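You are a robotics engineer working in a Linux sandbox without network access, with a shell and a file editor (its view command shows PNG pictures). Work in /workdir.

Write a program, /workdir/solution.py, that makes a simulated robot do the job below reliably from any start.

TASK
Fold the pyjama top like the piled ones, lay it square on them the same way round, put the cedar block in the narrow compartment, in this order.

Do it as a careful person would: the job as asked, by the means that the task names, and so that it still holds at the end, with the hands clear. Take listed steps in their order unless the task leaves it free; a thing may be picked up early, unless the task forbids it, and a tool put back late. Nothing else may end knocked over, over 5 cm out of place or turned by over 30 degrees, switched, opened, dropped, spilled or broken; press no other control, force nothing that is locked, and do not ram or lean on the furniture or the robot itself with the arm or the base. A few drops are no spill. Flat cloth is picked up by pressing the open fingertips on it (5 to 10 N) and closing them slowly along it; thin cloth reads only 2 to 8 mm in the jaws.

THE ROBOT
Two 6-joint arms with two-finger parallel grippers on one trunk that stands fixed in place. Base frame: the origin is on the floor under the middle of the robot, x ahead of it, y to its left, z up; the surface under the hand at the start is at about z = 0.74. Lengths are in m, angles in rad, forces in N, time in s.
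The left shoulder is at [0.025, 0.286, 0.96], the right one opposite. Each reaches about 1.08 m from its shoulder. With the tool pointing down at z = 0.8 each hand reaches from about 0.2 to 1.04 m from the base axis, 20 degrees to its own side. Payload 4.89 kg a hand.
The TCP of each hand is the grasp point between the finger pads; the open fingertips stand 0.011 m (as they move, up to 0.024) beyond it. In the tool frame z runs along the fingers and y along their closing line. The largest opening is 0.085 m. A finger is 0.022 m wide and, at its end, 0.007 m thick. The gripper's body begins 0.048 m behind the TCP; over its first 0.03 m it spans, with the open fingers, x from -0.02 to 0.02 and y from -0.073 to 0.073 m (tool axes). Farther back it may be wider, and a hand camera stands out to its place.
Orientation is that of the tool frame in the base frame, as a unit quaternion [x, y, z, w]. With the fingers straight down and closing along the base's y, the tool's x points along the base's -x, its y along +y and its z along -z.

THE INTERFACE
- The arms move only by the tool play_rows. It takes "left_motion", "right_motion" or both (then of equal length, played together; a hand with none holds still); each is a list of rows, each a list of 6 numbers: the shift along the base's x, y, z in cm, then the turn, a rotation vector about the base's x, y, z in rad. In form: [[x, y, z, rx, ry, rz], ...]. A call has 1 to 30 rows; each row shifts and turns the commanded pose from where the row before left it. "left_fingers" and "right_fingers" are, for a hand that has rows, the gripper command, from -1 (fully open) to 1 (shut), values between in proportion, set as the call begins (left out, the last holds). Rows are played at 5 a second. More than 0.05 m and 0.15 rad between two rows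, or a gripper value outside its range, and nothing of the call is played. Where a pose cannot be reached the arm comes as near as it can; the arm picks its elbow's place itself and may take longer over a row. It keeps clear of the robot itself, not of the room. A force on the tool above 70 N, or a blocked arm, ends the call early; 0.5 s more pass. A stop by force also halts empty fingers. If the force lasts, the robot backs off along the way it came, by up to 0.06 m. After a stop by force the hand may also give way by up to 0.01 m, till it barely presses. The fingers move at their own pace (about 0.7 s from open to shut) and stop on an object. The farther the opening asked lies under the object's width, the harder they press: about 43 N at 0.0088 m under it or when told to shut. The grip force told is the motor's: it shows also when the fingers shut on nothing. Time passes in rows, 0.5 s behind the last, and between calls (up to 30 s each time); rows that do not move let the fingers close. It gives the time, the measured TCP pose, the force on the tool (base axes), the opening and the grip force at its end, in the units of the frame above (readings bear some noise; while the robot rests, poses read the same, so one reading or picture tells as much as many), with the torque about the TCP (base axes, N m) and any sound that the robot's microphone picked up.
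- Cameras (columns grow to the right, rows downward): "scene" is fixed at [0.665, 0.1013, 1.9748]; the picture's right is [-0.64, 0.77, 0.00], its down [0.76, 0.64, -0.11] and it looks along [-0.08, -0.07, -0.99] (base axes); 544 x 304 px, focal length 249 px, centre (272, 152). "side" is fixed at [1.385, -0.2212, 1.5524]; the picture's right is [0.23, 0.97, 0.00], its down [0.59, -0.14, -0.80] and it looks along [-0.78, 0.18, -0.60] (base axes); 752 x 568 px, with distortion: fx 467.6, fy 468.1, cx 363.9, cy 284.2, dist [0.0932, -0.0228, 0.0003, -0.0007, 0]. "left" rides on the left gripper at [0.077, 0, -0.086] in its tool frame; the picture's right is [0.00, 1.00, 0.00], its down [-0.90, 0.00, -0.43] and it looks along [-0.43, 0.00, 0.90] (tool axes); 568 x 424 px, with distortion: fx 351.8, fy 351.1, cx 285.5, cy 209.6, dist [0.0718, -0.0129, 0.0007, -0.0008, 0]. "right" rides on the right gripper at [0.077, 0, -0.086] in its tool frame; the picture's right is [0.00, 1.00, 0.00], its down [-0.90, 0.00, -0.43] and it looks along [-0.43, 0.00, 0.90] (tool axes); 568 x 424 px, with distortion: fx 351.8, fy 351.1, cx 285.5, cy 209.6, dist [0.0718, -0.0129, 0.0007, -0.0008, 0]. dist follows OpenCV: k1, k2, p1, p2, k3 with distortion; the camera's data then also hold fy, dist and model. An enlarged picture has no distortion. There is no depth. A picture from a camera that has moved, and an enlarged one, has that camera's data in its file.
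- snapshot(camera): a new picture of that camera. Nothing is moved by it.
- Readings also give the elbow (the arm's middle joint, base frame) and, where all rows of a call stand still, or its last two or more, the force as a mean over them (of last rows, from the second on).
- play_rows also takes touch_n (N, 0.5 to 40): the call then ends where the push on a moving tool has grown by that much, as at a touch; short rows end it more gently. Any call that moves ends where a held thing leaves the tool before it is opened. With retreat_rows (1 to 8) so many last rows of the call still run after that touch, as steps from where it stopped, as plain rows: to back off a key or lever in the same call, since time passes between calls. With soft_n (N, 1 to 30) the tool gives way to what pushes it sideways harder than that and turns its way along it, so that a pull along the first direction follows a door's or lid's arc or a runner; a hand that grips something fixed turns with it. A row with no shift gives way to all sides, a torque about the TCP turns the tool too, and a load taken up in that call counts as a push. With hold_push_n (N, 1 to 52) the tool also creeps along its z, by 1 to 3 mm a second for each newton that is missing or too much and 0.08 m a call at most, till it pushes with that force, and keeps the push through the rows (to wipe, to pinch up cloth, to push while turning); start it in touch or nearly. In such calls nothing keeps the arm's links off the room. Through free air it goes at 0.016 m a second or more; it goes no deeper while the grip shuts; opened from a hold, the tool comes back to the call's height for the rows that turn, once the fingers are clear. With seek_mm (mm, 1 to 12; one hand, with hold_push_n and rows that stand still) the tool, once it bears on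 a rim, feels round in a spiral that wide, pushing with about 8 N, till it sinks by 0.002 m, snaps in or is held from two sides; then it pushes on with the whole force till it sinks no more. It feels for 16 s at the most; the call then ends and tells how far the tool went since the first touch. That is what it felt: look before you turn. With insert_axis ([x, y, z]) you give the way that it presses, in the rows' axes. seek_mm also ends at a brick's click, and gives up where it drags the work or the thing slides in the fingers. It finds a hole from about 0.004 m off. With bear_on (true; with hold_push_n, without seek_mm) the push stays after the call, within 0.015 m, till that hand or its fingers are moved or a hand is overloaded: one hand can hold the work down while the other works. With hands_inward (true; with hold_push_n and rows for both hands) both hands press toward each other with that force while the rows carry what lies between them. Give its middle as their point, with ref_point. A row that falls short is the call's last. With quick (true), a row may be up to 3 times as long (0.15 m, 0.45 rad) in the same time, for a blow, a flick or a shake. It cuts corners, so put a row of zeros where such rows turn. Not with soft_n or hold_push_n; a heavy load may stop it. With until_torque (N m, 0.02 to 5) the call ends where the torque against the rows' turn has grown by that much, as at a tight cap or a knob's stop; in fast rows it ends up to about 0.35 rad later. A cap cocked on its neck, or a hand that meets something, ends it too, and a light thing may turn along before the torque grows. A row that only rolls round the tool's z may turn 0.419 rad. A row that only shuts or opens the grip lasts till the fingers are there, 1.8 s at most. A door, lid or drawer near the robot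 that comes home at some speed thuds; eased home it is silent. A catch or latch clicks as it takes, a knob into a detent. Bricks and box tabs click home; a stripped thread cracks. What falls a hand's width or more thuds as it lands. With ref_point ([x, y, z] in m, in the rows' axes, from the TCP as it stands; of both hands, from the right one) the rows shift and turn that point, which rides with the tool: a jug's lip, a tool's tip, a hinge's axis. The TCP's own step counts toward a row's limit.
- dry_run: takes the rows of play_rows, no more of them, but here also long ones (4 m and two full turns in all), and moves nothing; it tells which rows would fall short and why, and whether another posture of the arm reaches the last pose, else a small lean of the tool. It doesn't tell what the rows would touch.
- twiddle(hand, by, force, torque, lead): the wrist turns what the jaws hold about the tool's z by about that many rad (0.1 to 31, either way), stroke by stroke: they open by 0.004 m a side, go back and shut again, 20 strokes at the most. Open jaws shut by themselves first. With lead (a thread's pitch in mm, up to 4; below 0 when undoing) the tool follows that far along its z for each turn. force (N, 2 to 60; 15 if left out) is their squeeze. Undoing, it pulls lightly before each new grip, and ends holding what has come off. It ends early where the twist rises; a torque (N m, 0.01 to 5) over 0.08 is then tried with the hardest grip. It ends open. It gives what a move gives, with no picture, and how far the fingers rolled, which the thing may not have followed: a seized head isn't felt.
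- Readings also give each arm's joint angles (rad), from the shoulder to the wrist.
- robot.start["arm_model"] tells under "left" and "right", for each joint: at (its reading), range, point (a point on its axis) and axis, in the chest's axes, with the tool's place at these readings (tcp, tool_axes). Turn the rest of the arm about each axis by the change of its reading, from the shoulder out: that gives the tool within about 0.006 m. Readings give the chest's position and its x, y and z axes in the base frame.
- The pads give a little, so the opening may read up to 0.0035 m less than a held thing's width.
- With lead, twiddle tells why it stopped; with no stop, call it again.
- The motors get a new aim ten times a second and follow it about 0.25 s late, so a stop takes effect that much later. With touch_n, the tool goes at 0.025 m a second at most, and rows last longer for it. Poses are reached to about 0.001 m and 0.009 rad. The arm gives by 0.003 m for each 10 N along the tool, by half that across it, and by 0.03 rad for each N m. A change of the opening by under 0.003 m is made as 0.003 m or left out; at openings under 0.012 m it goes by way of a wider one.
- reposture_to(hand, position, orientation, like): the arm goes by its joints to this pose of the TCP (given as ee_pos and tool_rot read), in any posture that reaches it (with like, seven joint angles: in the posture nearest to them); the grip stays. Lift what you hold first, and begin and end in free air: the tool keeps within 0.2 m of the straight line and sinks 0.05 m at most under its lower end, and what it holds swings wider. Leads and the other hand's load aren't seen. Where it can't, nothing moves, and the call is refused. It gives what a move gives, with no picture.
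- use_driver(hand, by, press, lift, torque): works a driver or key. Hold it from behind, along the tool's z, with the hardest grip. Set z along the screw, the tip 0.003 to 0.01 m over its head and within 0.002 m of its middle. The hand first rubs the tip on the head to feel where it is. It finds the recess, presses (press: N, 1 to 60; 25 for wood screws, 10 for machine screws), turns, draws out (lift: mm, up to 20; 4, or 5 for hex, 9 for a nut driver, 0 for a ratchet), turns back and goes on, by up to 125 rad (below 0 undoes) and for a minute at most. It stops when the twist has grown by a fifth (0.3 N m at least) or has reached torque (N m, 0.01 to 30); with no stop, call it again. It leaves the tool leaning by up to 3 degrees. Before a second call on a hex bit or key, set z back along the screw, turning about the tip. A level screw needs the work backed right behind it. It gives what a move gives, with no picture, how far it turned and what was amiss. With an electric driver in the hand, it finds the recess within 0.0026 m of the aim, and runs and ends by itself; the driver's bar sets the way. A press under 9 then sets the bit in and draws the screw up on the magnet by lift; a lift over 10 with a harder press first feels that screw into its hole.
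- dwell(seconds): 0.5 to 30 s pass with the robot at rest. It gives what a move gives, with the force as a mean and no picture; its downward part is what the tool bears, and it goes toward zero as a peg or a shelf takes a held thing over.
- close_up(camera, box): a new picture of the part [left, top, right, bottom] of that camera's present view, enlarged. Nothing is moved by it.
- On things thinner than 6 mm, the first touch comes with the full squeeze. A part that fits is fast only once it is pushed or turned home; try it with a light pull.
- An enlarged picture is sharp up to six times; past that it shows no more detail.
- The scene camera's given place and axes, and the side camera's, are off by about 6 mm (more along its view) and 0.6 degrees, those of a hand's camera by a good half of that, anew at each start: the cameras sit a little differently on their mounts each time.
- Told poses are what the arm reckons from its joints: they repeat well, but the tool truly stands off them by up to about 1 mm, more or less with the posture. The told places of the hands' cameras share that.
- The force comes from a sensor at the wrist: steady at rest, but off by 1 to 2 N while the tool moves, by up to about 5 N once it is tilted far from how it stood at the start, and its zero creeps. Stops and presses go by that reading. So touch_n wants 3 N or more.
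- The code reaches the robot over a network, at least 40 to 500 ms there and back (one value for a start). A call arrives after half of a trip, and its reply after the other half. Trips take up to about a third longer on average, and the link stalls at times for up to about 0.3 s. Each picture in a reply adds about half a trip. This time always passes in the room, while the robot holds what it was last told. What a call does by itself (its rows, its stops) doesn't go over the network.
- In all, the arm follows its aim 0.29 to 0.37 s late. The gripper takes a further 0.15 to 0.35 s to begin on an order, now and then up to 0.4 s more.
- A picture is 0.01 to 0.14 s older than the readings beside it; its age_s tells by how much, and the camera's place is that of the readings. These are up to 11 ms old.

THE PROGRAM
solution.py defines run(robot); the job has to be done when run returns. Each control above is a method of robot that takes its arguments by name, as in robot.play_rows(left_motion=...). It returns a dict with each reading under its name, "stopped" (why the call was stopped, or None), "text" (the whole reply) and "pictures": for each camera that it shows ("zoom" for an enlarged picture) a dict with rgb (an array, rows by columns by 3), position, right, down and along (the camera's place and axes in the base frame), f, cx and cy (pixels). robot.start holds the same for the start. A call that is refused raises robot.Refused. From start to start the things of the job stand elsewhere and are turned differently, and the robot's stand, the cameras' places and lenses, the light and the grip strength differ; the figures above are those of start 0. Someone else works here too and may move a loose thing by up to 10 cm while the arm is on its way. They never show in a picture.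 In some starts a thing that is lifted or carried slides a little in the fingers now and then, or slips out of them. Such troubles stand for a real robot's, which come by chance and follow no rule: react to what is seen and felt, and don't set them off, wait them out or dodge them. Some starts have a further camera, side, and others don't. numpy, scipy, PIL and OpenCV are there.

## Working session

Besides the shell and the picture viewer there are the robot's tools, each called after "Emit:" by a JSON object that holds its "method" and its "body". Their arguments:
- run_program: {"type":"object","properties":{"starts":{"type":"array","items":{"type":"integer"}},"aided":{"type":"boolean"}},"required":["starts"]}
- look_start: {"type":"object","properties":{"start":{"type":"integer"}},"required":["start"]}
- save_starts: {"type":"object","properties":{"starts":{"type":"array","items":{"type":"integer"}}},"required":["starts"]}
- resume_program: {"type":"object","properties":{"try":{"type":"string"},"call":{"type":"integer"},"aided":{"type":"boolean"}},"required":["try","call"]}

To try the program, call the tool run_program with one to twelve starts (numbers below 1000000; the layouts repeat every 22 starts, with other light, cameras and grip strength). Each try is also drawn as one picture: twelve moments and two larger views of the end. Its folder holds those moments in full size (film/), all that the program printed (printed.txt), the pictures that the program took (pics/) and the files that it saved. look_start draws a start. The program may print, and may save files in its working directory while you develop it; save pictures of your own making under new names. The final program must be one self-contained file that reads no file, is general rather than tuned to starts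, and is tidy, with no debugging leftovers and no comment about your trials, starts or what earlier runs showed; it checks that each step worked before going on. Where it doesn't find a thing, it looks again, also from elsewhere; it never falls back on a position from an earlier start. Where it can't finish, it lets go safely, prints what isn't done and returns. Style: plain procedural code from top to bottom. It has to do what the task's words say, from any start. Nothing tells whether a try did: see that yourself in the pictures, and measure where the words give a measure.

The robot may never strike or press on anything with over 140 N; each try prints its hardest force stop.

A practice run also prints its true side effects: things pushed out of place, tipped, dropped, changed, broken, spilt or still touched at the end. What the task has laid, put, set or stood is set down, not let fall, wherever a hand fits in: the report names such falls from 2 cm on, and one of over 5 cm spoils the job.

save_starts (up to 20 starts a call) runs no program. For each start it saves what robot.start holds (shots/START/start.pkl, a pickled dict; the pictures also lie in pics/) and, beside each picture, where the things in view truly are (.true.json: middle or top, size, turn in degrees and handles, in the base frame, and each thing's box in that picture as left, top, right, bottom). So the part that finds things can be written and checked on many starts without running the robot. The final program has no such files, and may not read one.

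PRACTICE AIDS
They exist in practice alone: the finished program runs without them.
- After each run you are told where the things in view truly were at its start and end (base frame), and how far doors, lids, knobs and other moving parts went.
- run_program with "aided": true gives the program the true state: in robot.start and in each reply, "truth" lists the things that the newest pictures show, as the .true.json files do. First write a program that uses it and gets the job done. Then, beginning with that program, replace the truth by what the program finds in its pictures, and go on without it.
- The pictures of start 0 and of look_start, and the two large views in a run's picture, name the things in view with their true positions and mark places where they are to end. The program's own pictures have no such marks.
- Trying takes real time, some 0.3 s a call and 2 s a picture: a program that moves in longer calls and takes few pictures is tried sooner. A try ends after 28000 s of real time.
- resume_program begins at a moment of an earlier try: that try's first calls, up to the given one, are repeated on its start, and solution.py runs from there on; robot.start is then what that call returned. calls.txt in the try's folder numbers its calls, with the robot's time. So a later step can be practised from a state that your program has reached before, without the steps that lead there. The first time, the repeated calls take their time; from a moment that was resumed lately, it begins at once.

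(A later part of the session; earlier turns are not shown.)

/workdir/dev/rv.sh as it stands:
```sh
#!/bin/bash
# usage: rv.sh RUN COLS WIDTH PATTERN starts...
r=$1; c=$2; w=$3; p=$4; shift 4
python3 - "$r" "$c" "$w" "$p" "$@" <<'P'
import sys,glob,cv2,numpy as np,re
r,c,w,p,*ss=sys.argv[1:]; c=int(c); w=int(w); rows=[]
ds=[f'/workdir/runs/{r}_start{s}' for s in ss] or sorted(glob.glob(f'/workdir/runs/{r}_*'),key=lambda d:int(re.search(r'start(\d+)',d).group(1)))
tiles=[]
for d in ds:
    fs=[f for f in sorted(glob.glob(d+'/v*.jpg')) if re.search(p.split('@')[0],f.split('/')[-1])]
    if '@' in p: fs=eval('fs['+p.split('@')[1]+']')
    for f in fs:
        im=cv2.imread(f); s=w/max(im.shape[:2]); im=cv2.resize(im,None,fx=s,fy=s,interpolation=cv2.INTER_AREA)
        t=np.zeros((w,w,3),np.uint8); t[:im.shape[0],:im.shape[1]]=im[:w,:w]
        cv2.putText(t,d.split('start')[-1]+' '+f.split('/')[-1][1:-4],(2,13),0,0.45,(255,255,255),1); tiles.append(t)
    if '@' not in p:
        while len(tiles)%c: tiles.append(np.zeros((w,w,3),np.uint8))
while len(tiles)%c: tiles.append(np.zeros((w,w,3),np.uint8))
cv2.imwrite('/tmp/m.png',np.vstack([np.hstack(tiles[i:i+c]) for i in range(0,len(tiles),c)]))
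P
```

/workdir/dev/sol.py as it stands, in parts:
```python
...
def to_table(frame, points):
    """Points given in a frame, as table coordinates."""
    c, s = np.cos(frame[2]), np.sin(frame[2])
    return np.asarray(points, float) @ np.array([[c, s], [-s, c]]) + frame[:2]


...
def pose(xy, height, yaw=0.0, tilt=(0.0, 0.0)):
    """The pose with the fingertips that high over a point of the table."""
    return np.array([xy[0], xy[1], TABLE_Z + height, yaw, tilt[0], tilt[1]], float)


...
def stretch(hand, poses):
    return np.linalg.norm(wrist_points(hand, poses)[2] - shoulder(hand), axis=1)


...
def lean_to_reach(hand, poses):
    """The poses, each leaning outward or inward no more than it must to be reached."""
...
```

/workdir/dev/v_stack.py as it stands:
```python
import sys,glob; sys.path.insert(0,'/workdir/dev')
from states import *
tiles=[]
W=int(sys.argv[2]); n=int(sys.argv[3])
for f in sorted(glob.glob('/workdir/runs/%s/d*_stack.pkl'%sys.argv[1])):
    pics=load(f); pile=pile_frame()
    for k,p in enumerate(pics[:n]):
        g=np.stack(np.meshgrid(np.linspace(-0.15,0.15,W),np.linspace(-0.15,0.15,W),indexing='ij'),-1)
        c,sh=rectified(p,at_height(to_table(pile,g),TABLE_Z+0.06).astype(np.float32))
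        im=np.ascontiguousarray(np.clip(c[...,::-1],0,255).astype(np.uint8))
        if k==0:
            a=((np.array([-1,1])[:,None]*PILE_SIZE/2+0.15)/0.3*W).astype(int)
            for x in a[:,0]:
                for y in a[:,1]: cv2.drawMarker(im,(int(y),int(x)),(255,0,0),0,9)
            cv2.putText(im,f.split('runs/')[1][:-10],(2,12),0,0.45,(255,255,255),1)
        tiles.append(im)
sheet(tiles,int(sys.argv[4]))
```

Emit:
{"method": "run_program", "body": {"starts": [45,46,48,49,51,52,54,55,59,60,62,63], "aided": true}}

```text
start 45: the program ran to its end; ended at 383 s after 191 calls; force stops 0; side effects: none; picture: runs/024_start45/film.png
truly, at the start (base frame, m): yellow pyjama top middle [0.632, -0.547, 0.775], its own corners (two of the hem, then the upper outer ends) [[0.704, -0.542, 0.742], [0.647, -0.548, 0.741], [0.582, -0.462, 0.745], [0.701, -0.603, 0.741]], the middle of its top edge [0.532, -0.538, 0.742], 19% lying open; cedar block middle [0.78, 0.496, 0.751], turned -72.0 degrees; narrow compartment top [0.707, 0.287, 0.746], turned 87.0 degrees; linen tray middle [0.831, 0.281, 0.751], turned 87.0 degrees; folded pyjama top middle [0.875, 0.276, 0.777], turned 88.0 degrees
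truly, at the end (base frame, m): yellow pyjama top middle [0.879, 0.278, 0.8], its own corners (two of the hem, then the upper outer ends) [[0.79, 0.226, 0.796], [0.799, 0.337, 0.793], [0.831, 0.241, 0.802], [0.83, 0.316, 0.803]], the middle of its top edge [0.762, 0.277, 0.789], 29% lying open; cedar block middle [0.702, 0.289, 0.757], turned -93.0 degrees; narrow compartment top [0.703, 0.287, 0.746], turned 87.0 degrees

start 46: the program ran to its end; ended at 366 s after 191 calls; force stops 0; side effects: none; picture: runs/024_start46/film.png
truly, at the start (base frame, m): yellow pyjama top middle [0.629, -0.488, 0.775], its own corners (two of the hem, then the upper outer ends) [[0.7, -0.474, 0.742], [0.644, -0.487, 0.741], [0.57, -0.409, 0.745], [0.705, -0.535, 0.741]], the middle of its top edge [0.529, -0.49, 0.742], 18% lying open; cedar block middle [0.869, 0.548, 0.751], turned -152.0 degrees; narrow compartment top [0.649, 0.321, 0.746], turned 96.0 degrees; linen tray middle [0.773, 0.335, 0.751], turned 96.0 degrees; folded pyjama top middle [0.817, 0.337, 0.777], turned 98.0 degrees; folded pyjama top middle [0.804, 0.339, 0.756], turned 95.0 degrees
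truly, at the end (base frame, m): yellow pyjama top middle [0.831, 0.338, 0.799], its own corners (two of the hem, then the upper outer ends) [[0.76, 0.256, 0.798], [0.736, 0.411, 0.793], [0.782, 0.294, 0.794], [0.783, 0.352, 0.806]], the middle of its top edge [0.713, 0.319, 0.789], 31% lying open; cedar block middle [0.652, 0.321, 0.757], turned -83.0 degrees; narrow compartment top [0.651, 0.321, 0.746], turned 96.0 degrees

start 48: the program ran to its end; ended at 537 s after 263 calls; force stops 0; side effects: none; picture: runs/024_start48/film.png
truly, at the start (base frame, m): yellow pyjama top middle [0.768, 0.512, 0.775], its own corners (two of the hem, then the upper outer ends) [[0.696, 0.511, 0.742], [0.754, 0.514, 0.741], [0.812, 0.423, 0.745], [0.703, 0.572, 0.741]], the middle of its top edge [0.868, 0.495, 0.742], 19% lying open; cedar block middle [0.575, -0.606, 0.751], turned -8.0 degrees; narrow compartment top [0.672, -0.396, 0.746], turned -95.0 degrees; folded pyjama top middle [0.504, -0.378, 0.777], turned -94.0 degrees; folded pyjama top middle [0.514, -0.39, 0.756], turned -96.0 degrees; linen tray middle [0.548, -0.385, 0.751], turned -95.0 degrees
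truly, at the end (base frame, m): yellow pyjama top middle [0.608, 0.045, 0.766], its own corners (two of the hem, then the upper outer ends) [[0.601, 0.131, 0.746], [0.537, 0.018, 0.742], [0.658, -0.007, 0.741], [0.602, 0.077, 0.752]], the middle of its top edge [0.715, 0.057, 0.771], 22% lying open; cedar block middle [0.575, -0.606, 0.751], turned -8.0 degrees; narrow compartment top [0.672, -0.396, 0.746], turned -95.0 degrees; folded pyjama top middle [0.504, -0.378, 0.777], turned -94.0 degrees; folded pyjama top middle [0.514, -0.39, 0.756], turned -96.0 degrees

start 49: the program ran to its end; ended at 512 s after 241 calls; force stops 0; side effects: none; picture: runs/024_start49/film.png
truly, at the start (base frame, m): yellow pyjama top middle [0.535, -0.409, 0.775], its own corners (two of the hem, then the upper outer ends) [[0.608, -0.414, 0.742], [0.55, -0.411, 0.741], [0.5, -0.317, 0.745], [0.595, -0.474, 0.741]], the middle of its top edge [0.438, -0.383, 0.742], 18% lying open; cedar block middle [0.768, 0.628, 0.751], turned 125.0 degrees; narrow compartment top [0.641, 0.433, 0.746], turned 93.0 degrees
truly, at the end (base frame, m): yellow pyjama top middle [0.822, 0.444, 0.801], its own corners (two of the hem, then the upper outer ends) [[0.742, 0.365, 0.793], [0.73, 0.504, 0.796], [0.781, 0.394, 0.792], [0.772, 0.459, 0.797]], the middle of its top edge [0.707, 0.447, 0.789], 28% lying open; cedar block middle [0.639, 0.434, 0.757], turned 93.0 degrees; narrow compartment top [0.641, 0.432, 0.746], turned 93.0 degrees

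start 51: the program ran to its end; ended at 610 s after 272 calls; force stops 0; side effects: none; picture: runs/024_start51/film.png
truly, at the start (base frame, m): yellow pyjama top middle [0.622, -0.557, 0.775], its own corners (two of the hem, then the upper outer ends) [[0.695, -0.561, 0.742], [0.637, -0.56, 0.741], [0.584, -0.466, 0.745], [0.684, -0.621, 0.741]], the middle of its top edge [0.524, -0.535, 0.742], 19% lying open; cedar block middle [0.82, 0.495, 0.751], turned 116.0 degrees; narrow compartment top [0.606, 0.285, 0.746], turned 91.0 degrees; folded pyjama top middle [0.774, 0.284, 0.777], turned 92.0 degrees; linen tray middle [0.73, 0.287, 0.751], turned 91.0 degrees; folded pyjama top middle [0.763, 0.291, 0.756], turned 89.0 degrees
truly, at the end (base frame, m): yellow pyjama top middle [0.787, 0.286, 0.8], its own corners (two of the hem, then the upper outer ends) [[0.714, 0.242, 0.797], [0.689, 0.33, 0.792], [0.749, 0.228, 0.799], [0.744, 0.318, 0.808]], the middle of its top edge [0.668, 0.28, 0.789], 28% lying open; cedar block middle [0.604, 0.287, 0.757], turned 92.0 degrees; narrow compartment top [0.604, 0.286, 0.746], turned 91.0 degrees

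start 52: the program ran to its end; ended at 540 s after 278 calls; force stops 0; side effects: none; picture: runs/024_start52/film.png
truly, at the start (base frame, m): yellow pyjama top middle [0.651, 0.547, 0.775], its own corners (two of the hem, then the upper outer ends) [[0.583, 0.523, 0.742], [0.637, 0.543, 0.741], [0.721, 0.477, 0.745], [0.57, 0.583, 0.741]], the middle of its top edge [0.751, 0.563, 0.742], 19% lying open; cedar block middle [0.471, -0.505, 0.751], turned -152.0 degrees; narrow compartment top [0.569, -0.292, 0.746], turned -90.0 degrees; folded pyjama top middle [0.401, -0.289, 0.777], turned -89.0 degrees; linen tray middle [0.445, -0.292, 0.751], turned -90.0 degrees; folded pyjama top middle [0.412, -0.297, 0.756], turned -91.0 degrees
truly, at the end (base frame, m): yellow pyjama top middle [0.393, -0.29, 0.799], its own corners (two of the hem, then the upper outer ends) [[0.475, -0.215, 0.796], [0.484, -0.352, 0.791], [0.426, -0.242, 0.796], [0.451, -0.322, 0.798]], the middle of its top edge [0.512, -0.283, 0.789], 30% lying open; cedar block middle [0.57, -0.293, 0.757], turned -90.0 degrees; narrow compartment top [0.57, -0.292, 0.746], turned -89.0 degrees; folded pyjama top middle [0.401, -0.29, 0.777], turned -88.0 degrees

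start 54: the program ran to its end; ended at 556 s after 217 calls; force stops 0; side effects: none; picture: runs/024_start54/film.png
truly, at the start (base frame, m): yellow pyjama top middle [0.638, -0.537, 0.775], its own corners (two of the hem, then the upper outer ends) [[0.71, -0.53, 0.742], [0.653, -0.537, 0.741], [0.586, -0.454, 0.745], [0.709, -0.591, 0.741]], the middle of its top edge [0.538, -0.531, 0.742], 19% lying open; cedar block middle [0.813, 0.502, 0.751], turned -141.0 degrees; narrow compartment top [0.736, 0.284, 0.746], turned 93.0 degrees; linen tray middle [0.86, 0.291, 0.751], turned 93.0 degrees
truly, at the end (base frame, m): yellow pyjama top middle [0.582, -0.125, 0.75], its own corners (two of the hem, then the upper outer ends) [[0.734, -0.219, 0.742], [0.461, -0.256, 0.747], [0.353, -0.088, 0.741], [0.749, -0.098, 0.769]], the middle of its top edge [0.551, -0.089, 0.767], 52% lying open; cedar block middle [0.813, 0.502, 0.751], turned -141.0 degrees; narrow compartment top [0.736, 0.284, 0.746], turned 93.0 degrees

start 55: the program ran to its end; ended at 530 s after 208 calls; force stops 0; side effects: none; picture: runs/024_start55/film.png
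truly, at the start (base frame, m): yellow pyjama top middle [0.676, 0.383, 0.775], its own corners (two of the hem, then the upper outer ends) [[0.604, 0.394, 0.742], [0.661, 0.387, 0.741], [0.705, 0.289, 0.745], [0.621, 0.453, 0.741]], the middle of its top edge [0.771, 0.351, 0.742], 19% lying open; cedar block middle [0.413, -0.663, 0.751], turned 157.0 degrees; narrow compartment top [0.555, -0.489, 0.746], turned -94.0 degrees
truly, at the end (base frame, m): yellow pyjama top middle [0.547, -0.004, 0.744], its own corners (two of the hem, then the upper outer ends) [[0.725, 0.19, 0.742], [0.767, -0.101, 0.741], [0.496, -0.249, 0.749], [0.418, 0.179, 0.741]], the middle of its top edge [0.365, -0.044, 0.742], 93% lying open; cedar block middle [0.413, -0.663, 0.751], turned 157.0 degrees; narrow compartment top [0.555, -0.489, 0.746], turned -94.0 degrees; folded pyjama top middle [0.388, -0.472, 0.777], turned -93.0 degrees; folded pyjama top middle [0.398, -0.484, 0.756], turned -96.0 degrees; linen tray middle [0.431, -0.479, 0.751], turned -94.0 degrees

start 59: the program ran to its end; ended at 529 s after 262 calls; force stops 0; side effects: none; picture: runs/024_start59/film.png
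truly, at the start (base frame, m): yellow pyjama top middle [0.724, -0.495, 0.775], its own corners (two of the hem, then the upper outer ends) [[0.79, -0.523, 0.742], [0.736, -0.503, 0.741], [0.719, -0.397, 0.745], [0.76, -0.577, 0.741]], the middle of its top edge [0.639, -0.441, 0.742], 19% lying open; cedar block middle [0.904, 0.518, 0.751], turned -70.0 degrees; narrow compartment top [0.774, 0.329, 0.746], turned 94.0 degrees
truly, at the end (base frame, m): yellow pyjama top middle [0.552, 0.148, 0.754], its own corners (two of the hem, then the upper outer ends) [[0.518, 0.406, 0.755], [0.506, 0.235, 0.741], [0.54, -0.07, 0.752], [0.546, 0.162, 0.741]], the middle of its top edge [0.552, 0.009, 0.745], 40% lying open; cedar block middle [0.904, 0.518, 0.751], turned -70.0 degrees; narrow compartment top [0.773, 0.329, 0.746], turned 93.0 degrees

start 60: the program ran to its end; ended at 547 s after 248 calls; force stops 0; side effects: none; picture: runs/024_start60/film.png
truly, at the start (base frame, m): yellow pyjama top middle [0.691, 0.517, 0.775], its own corners (two of the hem, then the upper outer ends) [[0.623, 0.493, 0.742], [0.677, 0.513, 0.741], [0.761, 0.447, 0.745], [0.61, 0.553, 0.741]], the middle of its top edge [0.791, 0.533, 0.742], 19% lying open; cedar block middle [0.451, -0.559, 0.751], turned 67.0 degrees; narrow compartment top [0.647, -0.331, 0.746], turned -86.0 degrees; folded pyjama top middle [0.479, -0.34, 0.777], turned -85.0 degrees; folded pyjama top middle [0.492, -0.343, 0.756], turned -87.0 degrees; linen tray middle [0.523, -0.34, 0.751], turned -86.0 degrees
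truly, at the end (base frame, m): yellow pyjama top middle [0.633, 0.219, 0.756], its own corners (two of the hem, then the upper outer ends) [[0.614, 0.113, 0.775], [0.668, 0.011, 0.745], [0.592, 0.063, 0.743], [0.627, 0.413, 0.762]], the middle of its top edge [0.616, 0.255, 0.767], 42% lying open; cedar block middle [0.451, -0.559, 0.751], turned 67.0 degrees; narrow compartment top [0.647, -0.331, 0.746], turned -86.0 degrees; folded pyjama top middle [0.479, -0.34, 0.777], turned -85.0 degrees

start 62: the program ran to its end; ended at 500 s after 244 calls; force stops 0; side effects: pyjama top on the floor; picture: runs/024_start62/film.png
truly, at the start (base frame, m): yellow pyjama top middle [0.693, 0.375, 0.775], its own corners (two of the hem, then the upper outer ends) [[0.624, 0.398, 0.742], [0.679, 0.381, 0.741], [0.706, 0.277, 0.745], [0.65, 0.453, 0.741]], the middle of its top edge [0.782, 0.328, 0.742], 19% lying open; cedar block middle [0.48, -0.672, 0.751], turned -16.0 degrees; narrow compartment top [0.565, -0.489, 0.746], turned -91.0 degrees; folded pyjama top middle [0.397, -0.484, 0.777], turned -90.0 degrees; linen tray middle [0.441, -0.488, 0.751], turned -91.0 degrees; folded pyjama top middle [0.408, -0.492, 0.756], turned -92.0 degrees
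truly, at the end (base frame, m): yellow pyjama top middle [0.413, 0.592, 0.016], its own corners (two of the hem, then the upper outer ends) [[0.246, 0.688, 0.026], [0.358, 0.793, 0.002], [0.477, 0.701, 0.001], [0.437, 0.558, 0.026]], the middle of its top edge [0.475, 0.548, 0.058], 46% lying open; cedar block middle [0.48, -0.672, 0.751], turned -16.0 degrees; narrow compartment top [0.566, -0.49, 0.746], turned -91.0 degrees; folded pyjama top middle [0.397, -0.485, 0.777], turned -89.0 degrees; folded pyjama top middle [0.408, -0.493, 0.756], turned -92.0 degrees; linen tray middle [0.441, -0.489, 0.751], turned -91.0 degrees

start 63: the program ran to its end; ended at 491 s after 216 calls; force stops 0; side effects: none; picture: runs/024_start63/film.png
truly, at the start (base frame, m): yellow pyjama top middle [0.913, 0.532, 0.775], its own corners (two of the hem, then the upper outer ends) [[0.841, 0.525, 0.742], [0.898, 0.533, 0.741], [0.964, 0.448, 0.745], [0.842, 0.586, 0.741]], the middle of its top edge [1.013, 0.525, 0.742], 19% lying open; cedar block middle [0.708, -0.509, 0.751], turned 178.0 degrees; narrow compartment top [0.805, -0.319, 0.746], turned -86.0 degrees; folded pyjama top middle [0.637, -0.329, 0.777], turned -84.0 degrees; folded pyjama top middle [0.651, -0.333, 0.756], turned -87.0 degrees; linen tray middle [0.681, -0.329, 0.751], turned -86.0 degrees
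truly, at the end (base frame, m): yellow pyjama top middle [0.627, -0.33, 0.8], its own corners (two of the hem, then the upper outer ends) [[0.712, -0.283, 0.792], [0.713, -0.389, 0.795], [0.67, -0.275, 0.798], [0.692, -0.358, 0.798]], the middle of its top edge [0.747, -0.323, 0.789], 29% lying open; cedar block middle [0.806, -0.32, 0.757], turned -85.0 degrees; narrow compartment top [0.805, -0.319, 0.746], turned -86.0 degrees
```

```bash
cd /workdir; cat > dev/ov.sh <<'EOF'
for r in /workdir/runs/$1_start*; do echo "== ${r##*/}"; grep -E "spread the top|once more|not yet|packet|on pile|not done|fetching|folding|widths" $r/log.txt | python3 -c "
import sys,re
out=[]
for l in sys.stdin:
    t=re.match(r'\[ *\d+ +([\d.]+)\] (.*)',l); s=t.group(2)
    m=re.match(r'spread the top \((\w+)\), since (.*)',s)
    if m: out.append(m.group(1)+('' if 'does not show' in m.group(2) or 'off its bed' in m.group(2) else '['+m.group(2).split()[-1]+']'))
    elif s.startswith('folding'): out.append('F')
    elif s.startswith('widths'): w=[round(1000*float(x)) for x in re.findall(r'0\.\d+',s)]; out.append(str(w) if len(w)>2 else '')
    elif s.startswith('packet'): out.append(s[7:31] if not re.match(r'0\.\d+ x',out[-1]) else '')
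    elif 'not done' in s or 'would not' in s: out.append('X')
    else: out.append('\n   <%s %s>'%(t.group(1),s[:230]))
print(' '.join(out))
"; done
EOF
bash dev/ov.sh 024; python3 dev/v_stack.py '024*' 300 1 4
```

```text
== 024_start45
draw draw ends shoulders[out] smooth F  F [75, 85, 89, 93] F 0.222 x 0.175 fill 0.931  
   <327.5 on pile: beyond [10.  5.  5. 11.] print [-14.   4.] 1.08 neck [-15.  -2.] bulge [5. 7.] creases 0 TRUE c [[-91, -98], [-103, 95], [112, -79], [111, 88]] neck [-105.   -2.] mid [11.  1.] top 0.820>
== 024_start46
draw draw ends shoulders[out] smooth F  F [87, 84, 92, 88] F 0.221 x 0.182 fill 0.934  
   <312.7 on pile: beyond [ 7.  7.  6. 16.] print [-12.   1.] 1.01 neck [-12.  -2.] bulge [4. 7.] creases 0 TRUE c [[-93, -99], [-103, 96], [105, -90], [110, 86]] neck [-109.   -2.] mid [12.  0.] top 0.822>
== 024_start48
draw draw ends hem shoulders[up] shoulders hem shoulders[spread] smooth shoulders[curled] smooth F  F [81, 77, 92, 85] F 0.223 x 0.178 fill 0.938  
   <477.4 on pile: beyond [ 4.  9.  8. 14.] print [-17.   2.] 1.11 neck [-21.   8.] bulge [7. 8.] creases 0 TRUE c [[-97, -101], [-97, 107], [109, -83], [111, 81]] neck [-107.    7.] mid [8. 3.] top 0.822> 
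   <477.4 not yet: the top on the pile lies off the middle> 
   <494.3 fetching the top from the tray> X X X
== 024_start49
draw draw draw ends hem draw ends shoulders[out] smooth[spread] F  F [73, 82, 78, 86] F 0.216 x 0.170 fill 0.938  
   <453.9 on pile: beyond [ 7. 10.  7. 12.] print [-12.   8.] 1.02 neck [-11.  20.] bulge [9. 8.] creases 0 TRUE c [[-106, -69], [-87, 101], [109, -83], [110, 78]] neck [-101.   16.] mid [13.  3.] top 0.821>
== 024_start51
draw draw ends hem draw ends 
   <267.0 once more: stopped in row 1 (left hand): the arm was blocked (arm near the other arm); the commanded pose is now the measured one> draw ends shoulders[out] smooth F  F [84, 79, 89, 83] F 0.222 x 0.173 fill 0.932  
   <553.2 on pile: beyond [ 5.  4. 13.  1.] print [-9.  5.] 1.02 neck [-11.  -2.] bulge [6. 3.] creases 0 TRUE c [[-94, -98], [-102, 86], [118, -74], [115, 81]] neck [-104.   -1.] mid [16. -1.] top 0.820>
== 024_start52
draw draw shoulders[up] shoulders draw ends shoulders[out] smooth[out] shoulders[curled] smooth F  F [94, 74, 97, 77] F 0.213 x 0.188 fill 0.946  
   <493.5 on pile: beyond [7. 8. 3. 3.] print [-12.   6.] 1.06 neck [-14.   5.] bulge [2. 6.] creases 0 TRUE c [[-100, -93], [-100, 86], [105, -85], [108, 85]] neck [-113.   -2.] mid [ 7. -1.] top 0.822>
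== 024_start54
draw draw ends hem ends ends draw ends 
   <352.8 once more: the fingers hold no cloth> draw draw ends hem shoulders[up] X X X
== 024_start55
draw draw ends hem shoulders[curled] smooth[curled] shoulders[curled] smooth[spread] shoulders[spread] smooth[spread] hem[spread] ends[spread] shoulders[up] smooth[out] X X X
== 024_start59
draw draw ends hem shoulders[spread] smooth F  F [83, 83, 88, 91] F 0.224 x 0.179 fill 0.908  
   <372.4 on pile: beyond [ 9. 24.  7. 13.] print [-16.   5.] 1.02 neck [-15.  11.] bulge [15.  4.] creases 0 TRUE c [[-86, -118], [-90, 109], [107, -87], [108, 88]] neck [-109.   12.] mid [10.  1.] top 0.823> 
   <372.4 not yet: the top on the pile stands out> 
   <393.4 fetching the top from the tray> draw draw X X X
== 024_start60
draw draw ends shoulders[up] shoulders[up] hem shoulders[curled] smooth F  F [76, 88, 85, 92] F 0.223 x 0.185 fill 0.910  
   <410.4 on pile: beyond [ 3. 11.  7. 14.] print [-21.   7.] 1.04 neck [-23.  12.] bulge [6. 6.] creases 0 TRUE c [[-106, -91], [-88, 106], [121, -86], [109, 78]] neck [-107.    6.] mid [11. -1.] top 0.821> 
   <410.4 not yet: the top on the pile lies off the middle> 
   <431.6 fetching the top from the tray> draw draw X X X
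== 024_start62
draw draw 
   <109.6 once more: stopped in row 7 (left hand): the held thing left the tool; the commanded pose is now the measured one> draw ends hem shoulders[up] shoulders smooth hem F  F [77, 83, 85, 85] F 0.223 x 0.169 fill 0.915  
   <457.2 not yet: a move was refused: row 1 steps farther than a row can; nothing moved> 
   <457.2 not yet: a move was refused: row 1 steps farther than a row can; nothing moved> 
   <457.2 not yet: a move was refused: row 1 steps farther than a row can; nothing moved> 
   <457.2 not yet: a move was refused: row 1 steps farther than a row can; nothing moved> 
   <457.2 not yet: a move was refused: row 1 steps farther than a row can; nothing moved> 
   <457.2 not yet: a move was refused: row 1 steps farther than a row can; nothing moved> X X
== 024_start63
draw draw ends hem shoulders[up] shoulders hem shoulders[spread] smooth F  F [76, 76, 85, 82] F 0.218 x 0.172 fill 0.932  
   <458.5 on pile: beyond [10.  5.  6. -2.] print [-17.  -1.] 1.15 neck [-20.   5.] bulge [5. 5.] creases 0 TRUE c [[-109, -95], [-105, 84], [100, -89], [111, 74]] neck [-112.    6.] mid [ 8. -1.] top 0.822>
```

View /tmp/m.png

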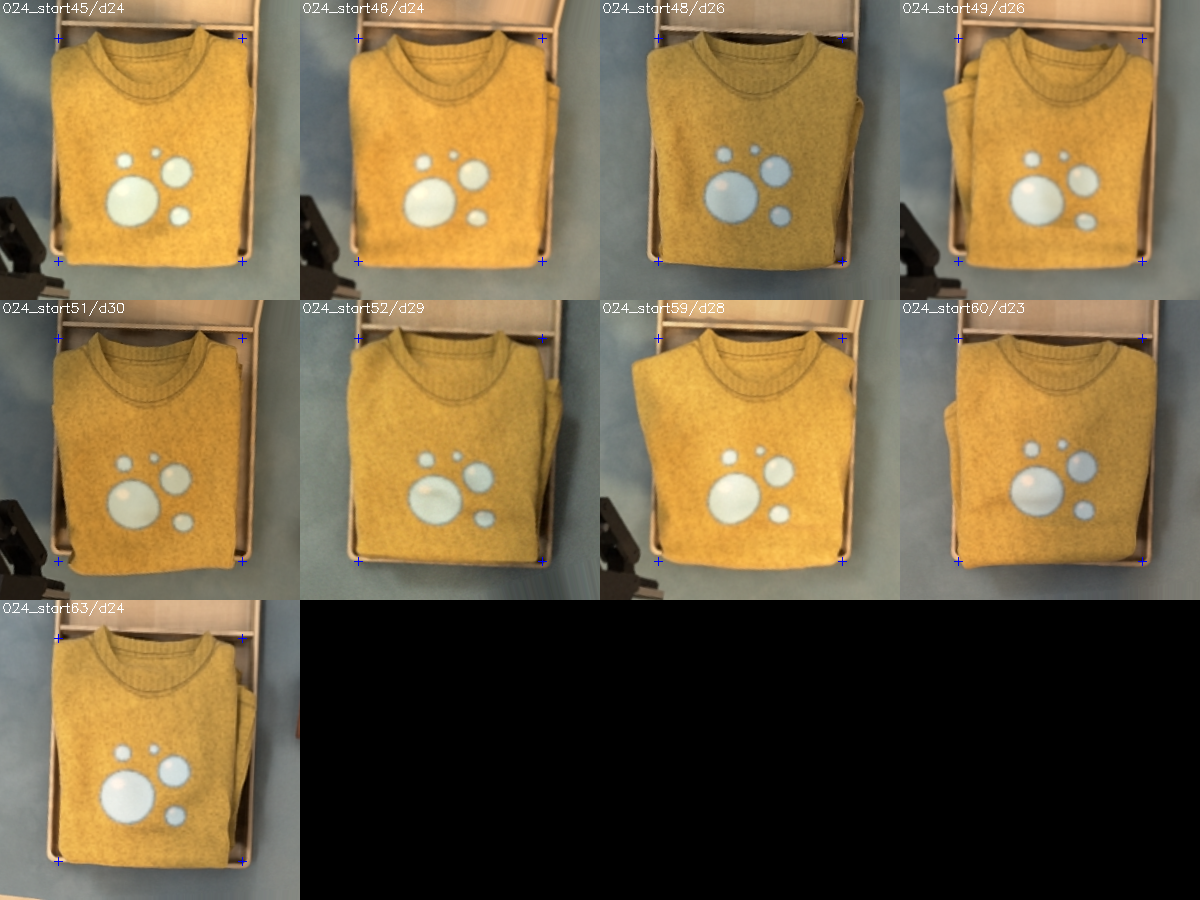

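```bash
cd /workdir; sed -n '/packet/,$p' runs/024_start62/log.txt | cut -c1-220; tail -32 runs/024_start62/calls.txt | cut -c1-210
```

```text
[3533 401.5] packet 0.223 x 0.169 fill 0.915 {'top_z': 0.779, 'lies_open': 0.25}
[3536 405.1] fit [ 0.4409 -0.4906  3.1279] [0.0006 0.0008 0.0014] [0.0006]
[3536 405.1] grips [-0.02860093382979577] 0 {'left': array([ 0.5343,  0.0642,  0.7483, -1.41  , -0.2961, -0.048 ]), 'right': array([ 0.5529, -0.0628,  0.745 ,  1.7316,  0.    ,  0.    ])}
[3537 405.1] grips [0.003716814692820418] 0 {'left': array([ 0.5343,  0.0642,  0.7483, -1.41  , -0.2961, -0.048 ]), 'right': array([ 0.5529, -0.0628,  0.745 ,  1.7316,  0.    ,  0.    ])}
[3537 405.1] grips [0.003716814692820418] 0 {'left': array([ 0.5343,  0.0642,  0.7483, -1.41  , -0.2961, -0.048 ]), 'right': array([ 0.5529, -0.0628,  0.745 ,  1.7316,  0.    ,  0.    ])}
[3537 405.1] grips [0.003716814692820418] 0 {'left': array([ 0.5343,  0.0642,  0.745 , -1.41  , -0.    , -0.    ]), 'right': array([ 0.5529, -0.0628,  0.7483,  1.7316,  0.2961,  0.048 ])}
[3537 405.1] grips [0.003716814692820418] 0 {'left': array([ 0.5343,  0.0642,  0.745 , -1.41  , -0.    , -0.    ]), 'right': array([ 0.5529, -0.0628,  0.7483,  1.7316,  0.2961,  0.048 ])}
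[3537 405.1] grips [0.00831491285451635] 0 {'left': array([ 0.5343,  0.0642,  0.745 , -1.41  , -0.    , -0.    ]), 'right': array([ 0.5529, -0.0628,  0.745 ,  1.7316,  0.    ,  0.    ])}
[3538 405.1] grips [0.015364738118425977] 0 {'left': array([ 0.5343,  0.0642,  0.745 , -1.41  , -0.    , -0.    ]), 'right': array([ 0.5529, -0.0628,  0.745 ,  1.7316,  0.    ,  0.    ])}
[3538 405.1] tray place (0.015364738118425977, array([ 0.5809, -0.4925,  3.1279])) [ 0.4409 -0.4906  3.1279]
[3538 405.1] sliding the tray within reach of both hands
[3540 408.3] fit [ 0.4407 -0.4905  3.1297] [0.0005 0.0008 0.0012] [0.0005]
[3546 416.5] rim r z10.4 w6.0 F[0.2, 0.2, 0.9]
[3555 423.1] slid r z10.3 w6.0 F[-2.4, -0.3, 0.5]
[3561 429.6] fit [ 0.5788 -0.494   3.1312] [0.0004 0.0005 0.0009] [0.0004]
[3562 430.8] fit [ 0.5787 -0.4943  3.1325] [0.0004 0.0005 0.0008] [0.0004]
[3564 433.5] fit [ 0.5348 -0.49    3.1534] [0.0011 0.0017 0.0029] [0.0012 0.0033]
[3565 433.5] tray [ 0.5787 -0.4943  3.1325] 269.4781844614756 pile [ 0.5348 -0.49    3.1534] -89.32345176429425 (array([ 0.0569, -0.0107]), 0.0026279999999999997) [-0.0595 -0.004 ]
[3568 437.0] packet 0.222 x 0.169 fill 0.917 {'top_z': 0.779, 'lies_open': 0.25}
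[3568 437.0] laying the top on the pile
[3568 437.0] grips [0.015155857675584665] 0 {'left': array([ 0.5345,  0.0642,  0.745 , -1.413 , -0.    , -0.    ]), 'right': array([ 0.5527, -0.063 ,  0.745 ,  1.7286,  0.    ,  0.    ])}
[3590 445.3] pressed l z5.9 w33.1 F[0.2, 0.4, 3.0] r z4.9 w32.8 F[-0.4, -0.2, 5.8]
[3613 447.2] pinched l z8.2 w6.0 F[-0.1, -0.8, 6.6] r z6.1 w6.4 F[-1.3, 0.0, 6.9]
[3627 448.8] lifted l z20.0 w6.0 F[0.0, -0.1, -0.3] r z18.3 w6.4 F[-0.4, 0.1, -0.2]
[3691 457.2] not yet: a move was refused: row 1 steps farther than a row can; nothing moved
[3692 457.2] not yet: a move was refused: row 1 steps farther than a row can; nothing moved
[3693 457.2] not yet: a move was refused: row 1 steps farther than a row can; nothing moved
[3694 457.2] not yet: a move was refused: row 1 steps farther than a row can; nothing moved
[3695 457.2] not yet: a move was refused: row 1 steps farther than a row can; nothing moved
[3696 457.2] not yet: a move was refused: row 1 steps farther than a row can; nothing moved
[3696 457.2] the top did not come to lie neatly on the pile
[3698 457.2] a move was refused: row 1 steps farther than a row can; nothing moved
[3699 457.2] a move was refused: row 1 steps farther than a row can; nothing moved
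[3700 457.2] a move was refused: row 1 steps farther than a row can; nothing moved
[3700 457.2] pushing the tray back
[3729 462.6] fit [ 0.61   -0.4945  3.1414] [0.0005 0.0041 0.0138] [0.0039]
[3809 476.4] fit [ 0.579  -0.4942  3.132 ] [0.0004 0.0005 0.0008] [0.0004]
[3855 484.9] rim r z10.7 w6.0 F[0.5, 0.2, 0.9]
[3895 491.3] slid r z10.4 w6.0 F[1.9, -0.5, 0.1]
[3930 497.7] fit [ 0.4411 -0.4919  3.1307] [0.0004 0.0006 0.0011] [0.0004]
[3956 499.8] not done: the top is not lying folded on the pile
[3956 499.8] not done: the cedar block is not in the narrow compartment
[3956 499.8] the hands are at rest
204 430.9 s snapshot
205 433.5 s play_rows
206 433.6 s snapshot
207 437.0 s play_rows
208 437.1 s snapshot
209 441.6 s play_rows
210 443.9 s play_rows
211 445.3 s play_rows
212 447.2 s play_rows
213 448.8 s play_rows
214 455.6 s play_rows
215 457.2 s play_rows
216 457.3 s snapshot
217 457.5 s close_up
218 462.6 s play_rows
219 462.7 s snapshot
220 468.4 s play_rows
221 469.8 s play_rows
222 471.6 s play_rows
223 473.0 s play_rows
224 476.4 s play_rows
225 476.5 s snapshot
226 480.0 s play_rows
227 481.4 s play_rows
228 483.2 s play_rows
229 484.9 s play_rows
230 491.3 s play_rows
231 492.8 s play_rows
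232 494.2 s play_rows
233 497.7 s play_rows
234 497.9 s snapshot
235 499.8 s play_rows
```

View /workdir/runs/024_start62/film.png

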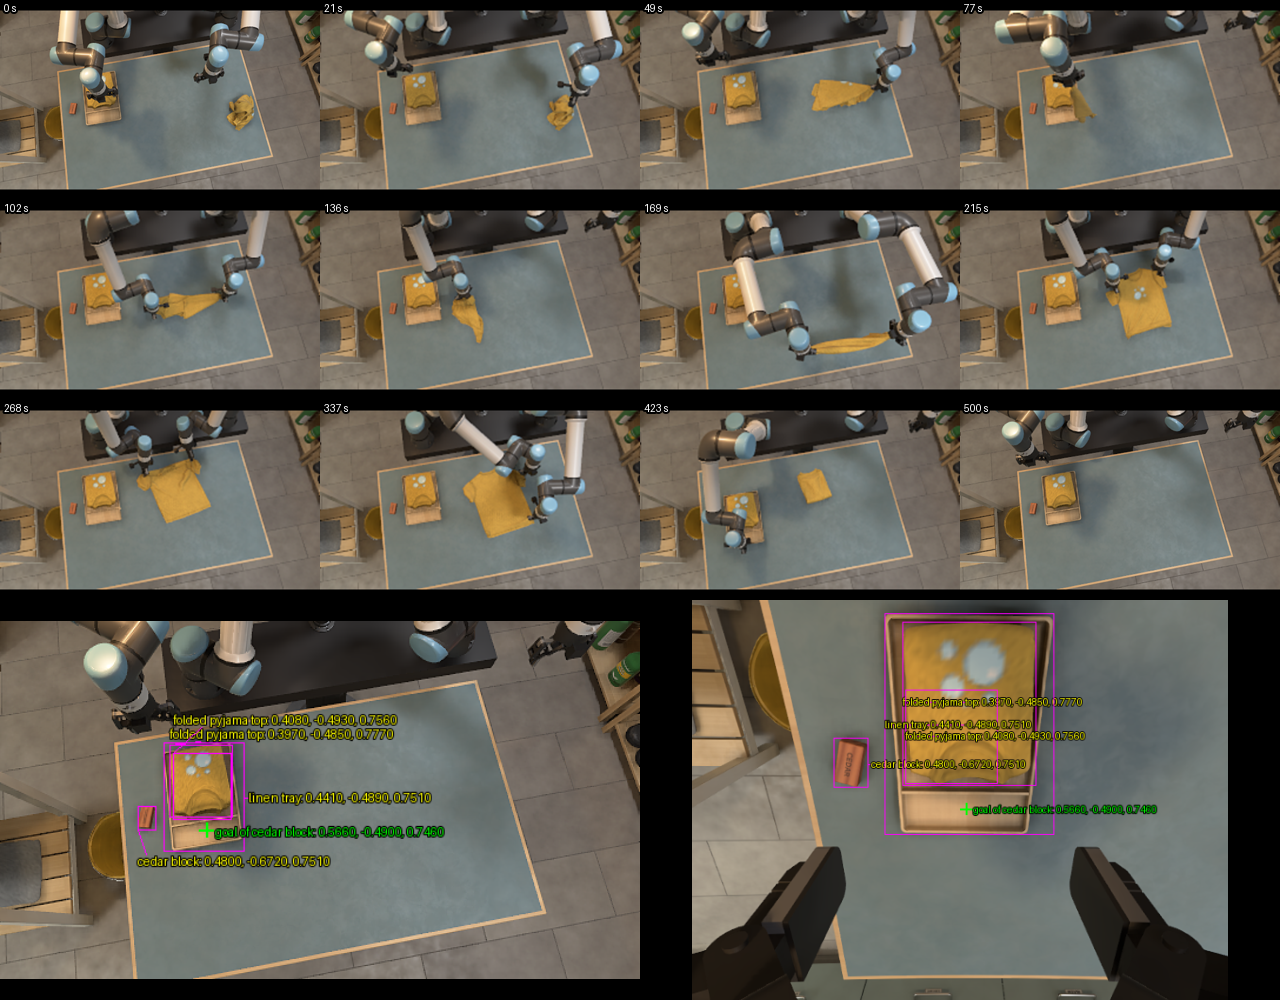

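```bash
cd /workdir; python3 - <<'EOF'
import sys,glob; sys.path.insert(0,'/workdir/dev')
from states import *
f=sorted(glob.glob('/workdir/runs/024_start62/d*_tray.pkl'))[-3]; print(f)
pile=np.array([0.5348,-0.49,3.1534])
for x,z in ((0.095-0.3,0.3),(0.095-0.28,0.225),(0.095-0.12,0.123),(0.095,0.065)):
    p=pose(to_table(pile,(x,-0.067)),z,-1.41-0.15); q=lean_to_reach('left',p[None]); q2=lean_to_reach('left',q)
    print(p[:3],q[0,4:],stretch('left',q),q2[0,4:])
EOF
grep -B8 -A6 "arm was blocked" runs/024_start51/log.txt | cut -c1-220; bash dev/rv.sh 024 8 190 'top@:' 54 55
```

```text
/workdir/runs/024_start62/d26_tray.pkl
[ 0.739  -0.4206  1.04  ] [-0.8557 -0.6912] [0.7943] [-0.8557 -0.6912]
[ 0.719  -0.4208  0.965 ] [-0.6926 -0.5428] [0.7944] [-0.6926 -0.5428]
[ 0.559  -0.4227  0.863 ] [-0.3012 -0.1783] [0.7935] [-0.3012 -0.1783]
[ 0.439  -0.4241  0.805 ] [-0.1003 -0.0451] [0.7938] [-0.1003 -0.0451]
[2445 247.2] body [ 0.4204  0.1965  0.1187 -0.2033] cuffs [ 0.0964  0.2553  0.1096 -0.2094] skew -0.078 cover 0.672 gaps -3.8 1.8
[2445 247.2] seam 0.997 print 0.0032
[2445 247.2] seam 1.000 print 0.0032
[2446 247.2] grips [-0.11056593246990917] 0 {'left': array([ 0.4442,  0.0542,  0.74  , -0.7861, -0.    , -0.    ]), 'right': array([ 0.6642, -0.1658,  0.74  , -0.7861, -0.    , -0.    ])}
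[2476 255.5] pressed l z1.0 w23.5 F[-0.8, 1.5, 2.6] r z-0.3 w24.9 F[-1.6, -0.2, 8.2]
[2505 258.1] pinched l z0.8 w2.0 F[-1.2, 0.7, 6.4] r z0.0 w2.0 F[-0.7, -1.3, 6.8]
[2531 259.9] lifted l z13.9 w2.0 F[-0.8, 0.9, -0.3] r z11.9 w2.0 F[-0.6, -0.4, -0.7]
[2612 266.2] taut 0.3378707989467179 [0.002, 0.002]
[2619 267.0] once more: stopped in row 1 (left hand): the arm was blocked (arm near the other arm); the commanded pose is now the measured one
[2619 267.0] was ['shoulders']
[2720 280.6] top: 0.445 long, 0.037 m2, collar 7.4 {'top_z': 0.79, 'lies_open': 0.27}
[2761 290.9] pressed r z1.7 w31.9 F[-0.1, -0.2, 2.9]
[2788 292.9] pinched r z2.0 w4.1 F[-0.5, -0.2, 7.6]
[2811 294.6] lifted r z14.5 w4.1 F[0.0, -0.4, -0.1]
[2957 309.8] spread the top (draw), since its collar does not show
```

View /tmp/m.png

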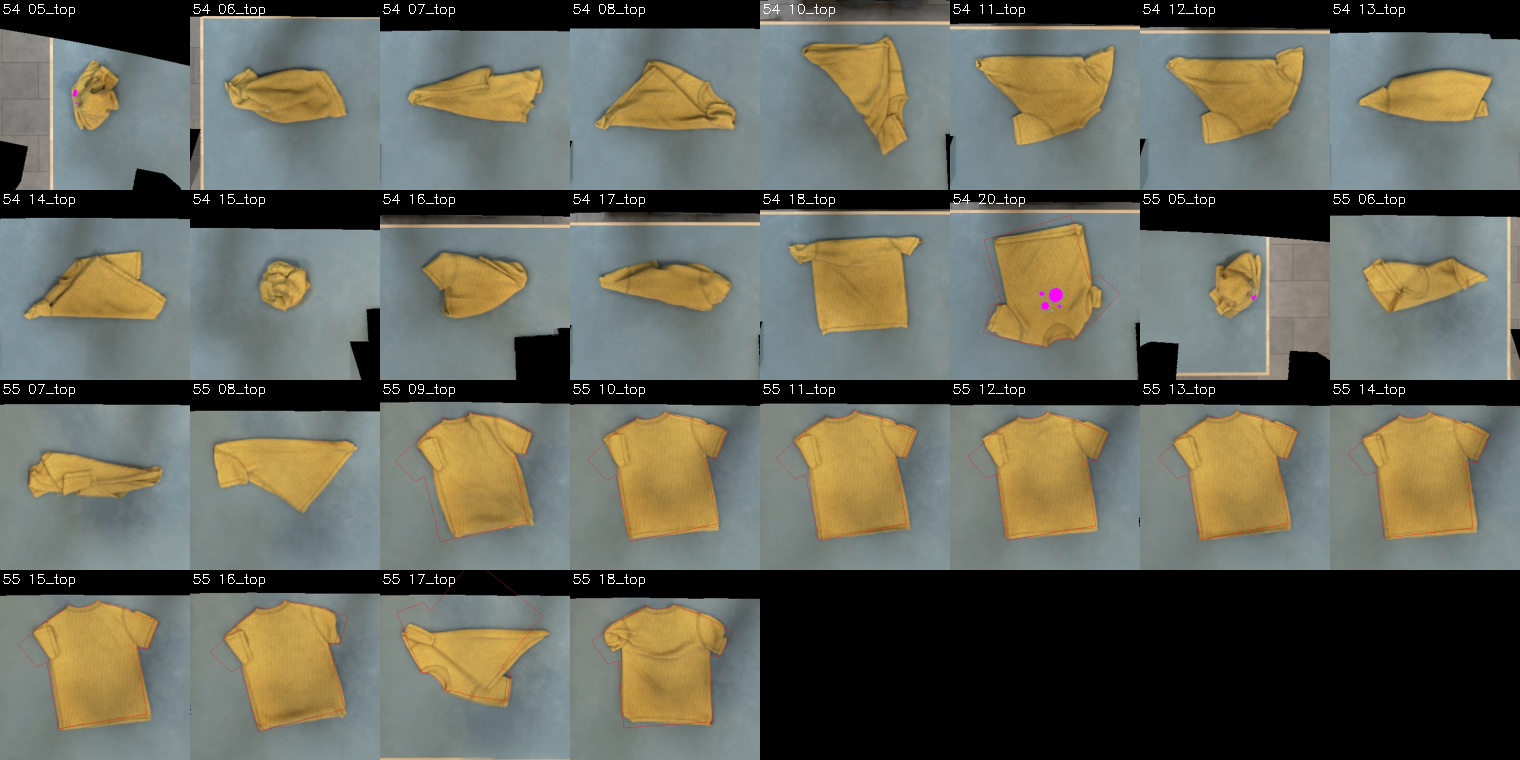

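```bash
cd /workdir; grep -E "top: |spread the" runs/024_start54/log.txt | cut -c14-75 | paste - - | cut -c1-130; grep -E "body" runs/024_start55/log.txt | cut -c14-150 | tr -s ' '; cat dev/dset.py; cat dev/mkset.py; cat dev/states.py
```

```text
top: 0.240 long, 0.027 m2, collar 7.9 {'top_z': 0.864, 'lies_o	spread the top (draw), since its collar does not show
top: 0.432 long, 0.059 m2, collar 4.4 {'top_z': 0.799, 'lies_o	spread the top (draw), since its collar does not show
top: 0.470 long, 0.059 m2, collar 6.0 {'top_z': 0.784, 'lies_o	spread the top (ends), since its collar does not show
top: 0.486 long, 0.072 m2, collar 3.9 {'top_z': 0.778, 'lies_o	spread the top (hem), since its collar does not show
top: 0.476 long, 0.075 m2, collar 1000.0 {'top_z': 0.78, 'lies	spread the top (ends), since its collar does not show
top: 0.484 long, 0.099 m2, collar 3.6 {'top_z': 0.767, 'lies_o	spread the top (ends), since its collar does not show
top: 0.476 long, 0.095 m2, collar 3.7 {'top_z': 0.766, 'lies_o	spread the top (draw), since its collar does not show
top: 0.468 long, 0.059 m2, collar 5.5 {'top_z': 0.783, 'lies_o	spread the top (ends), since its collar does not show
top: 0.493 long, 0.074 m2, collar 4.5 {'top_z': 0.775, 'lies_o	top: 0.176 long, 0.021 m2, collar 14.7 {'top_z': 0.841, 'lies_
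spread the top (draw), since its collar does not show	top: 0.364 long, 0.054 m2, collar 6.2 {'top_z': 0.795, 'lies_o
spread the top (draw), since its collar does not show	top: 0.459 long, 0.050 m2, collar 7.2 {'top_z': 0.784, 'lies_o
spread the top (ends), since its collar does not show	top: 0.495 long, 0.107 m2, collar 4.8 {'top_z': 0.766, 'lies_o
spread the top (hem), since its collar does not show	top: 0.484 long, 0.123 m2, collar -0.6 {'top_z': 0.772, 'lies_
spread the top (shoulders), since its front is up	
body [ 0.4418 0.1364 0.4029 -0.1338] cuffs [ 0.141 0.2234 0.0619 -0.1659] skew 0.089 cover 1.000 gaps -8.3 2.7
body [ 0.4389 0.1532 0.4094 -0.1532] cuffs [ 0.1122 0.2486 0.0568 -0.1755] skew -0.002 cover 1.000 gaps -7.0 4.7
body [ 0.4425 0.1562 0.4114 -0.1562] cuffs [ 0.1132 0.2481 0.0634 -0.1728] skew 0.013 cover 1.000 gaps -7.1 3.8
body [ 0.4314 0.1561 0.4105 -0.1561] cuffs [ 0.1069 0.2478 0.0634 -0.1848] skew -0.000 cover 1.000 gaps -5.1 4.1
body [ 0.4388 0.1561 0.4171 -0.1561] cuffs [ 0.1148 0.2447 0.072 -0.1842] skew 0.004 cover 1.000 gaps -6.0 3.7
body [ 0.4358 0.1558 0.4164 -0.1558] cuffs [ 0.1097 0.2438 0.0715 -0.1921] skew 0.023 cover 1.000 gaps -2.3 2.9
body [ 0.4388 0.1564 0.4196 -0.1564] cuffs [ 0.113 0.2424 0.0759 -0.1885] skew 0.017 cover 1.000 gaps -3.0 2.5
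body [ 0.4382 0.1488 0.4137 -0.1488] cuffs [ 0.0994 0.2044 0.0754 -0.1858] skew 0.012 cover 1.000 gaps -5.1 2.8
body [ 0.0984 0.1908 0.3947 -0.1908] cuffs [ 0.0772 0.1914 0.1114 -0.2483] skew -0.052 cover 0.536 gaps -3.1 9.2
body [ 0.4276 0.148 0.381 -0.148 ] cuffs [ 0.1239 0.2189 0.0861 -0.1999] skew 0.003 cover 1.000 gaps -6.4 5.4
import sys; sys.path.insert(0,'/workdir/dev')
from states import *
import sol, zlib
sol.dbg=lambda *a: None
def items():
    for p in sorted(glob.glob('/tmp/set_*.pkl')):
        for f,z,t,col,mis in pickle.load(open(p,'rb')):
            cl=pickle.loads(zlib.decompress(z)); cl['depth']=cl['depth'].astype(np.float32)
            cl['view']={k:(v.astype(np.float32) if v.dtype!=bool else v) for k,v in cl['view'].items()}
            yield f,cl,t,col,mis
import sys; sys.path.insert(0,'/workdir/dev')
from states import *
import sol, zlib
sol.dbg=lambda *a: None
out=[]
for f in tops(sys.argv[1]):
    if not os.path.exists(f): continue
    pics=load(f)
    for p in pics: p.setdefault('camera','left')
    cl=cloth_in(pics)
    if cl is None: continue
    t=truth(); t=t[0] if t else None
    col=find_collar(cl)
    cl.pop('pictures'); cl['view']={k:(v.astype(np.float16) if v.dtype!=bool else v) for k,v in cl['view'].items()}
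    near=cl['depth']>-0.05
    for k in ('red','yellow','bright'): cl['view'][k][~near]=1.0 if k=='bright' else 0
    cl['depth']=np.maximum(cl['depth'],-0.2).astype(np.float16)
    out.append((f,zlib.compress(pickle.dumps(cl),1),t,col,cl['misfit']))
pickle.dump(out,open(sys.argv[2],'wb')); print(len(out))
import sys,glob,os; sys.path.insert(0,'/workdir/dev')
from sol import *
def cached(f):
    c=f.replace('.pkl','.cloth')
    if os.path.exists(c): return pickle.load(open(c,'rb'))
    cl=cloth_in(load(f)); cl.pop('pictures'); cl['view']={k:(v.astype(np.float16) if v.dtype!=bool else v) for k,v in cl['view'].items()}
    pickle.dump(cl,open(c,'wb')); return cl
def tile(cl,lines,text,w=260,half=0.3):
    v={k:(x.astype(np.float32) if x.dtype!=bool else x) for k,x in cl['view'].items()}
    im=render(v,[],cl,half); c=(cl['points'].min(0)+cl['points'].max(0))/2
    im=cv2.resize(im,(w,w),interpolation=cv2.INTER_AREA)
    for k,l in enumerate(lines):
        p=((np.asarray(l)-c)/(2*half)*w+w/2)[:,::-1]
        if len(p)<=2:
            for q in p: cv2.circle(im,tuple(int(x) for x in q),4,(255,0,0),-1)
        else: cv2.polylines(im,[np.round(p*16).astype(np.int32)],True,[(0,0,255),(0,255,0),(255,255,0)][k%3],1,cv2.LINE_AA,4)
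    for k,t in enumerate(text.split('\n')): cv2.putText(im,t,(2,11+12*k),0,0.38,(255,255,255),1)
    return im
def sheet(tiles,cols):
    tiles=list(tiles)
    while len(tiles)%cols: tiles.append(np.zeros_like(tiles[0]))
    cv2.imwrite('/tmp/m.png',np.vstack([np.hstack(tiles[i:i+cols]) for i in range(0,len(tiles),cols)]))
def tops(pattern):
    return [f.replace('/v','/d').replace('.jpg','.pkl') for f in sorted(glob.glob('/workdir/runs/'+pattern+'/v*_top.jpg'))]
def label(f): return f.split('runs/')[1].replace('_start','s').replace('_top.pkl','')
```

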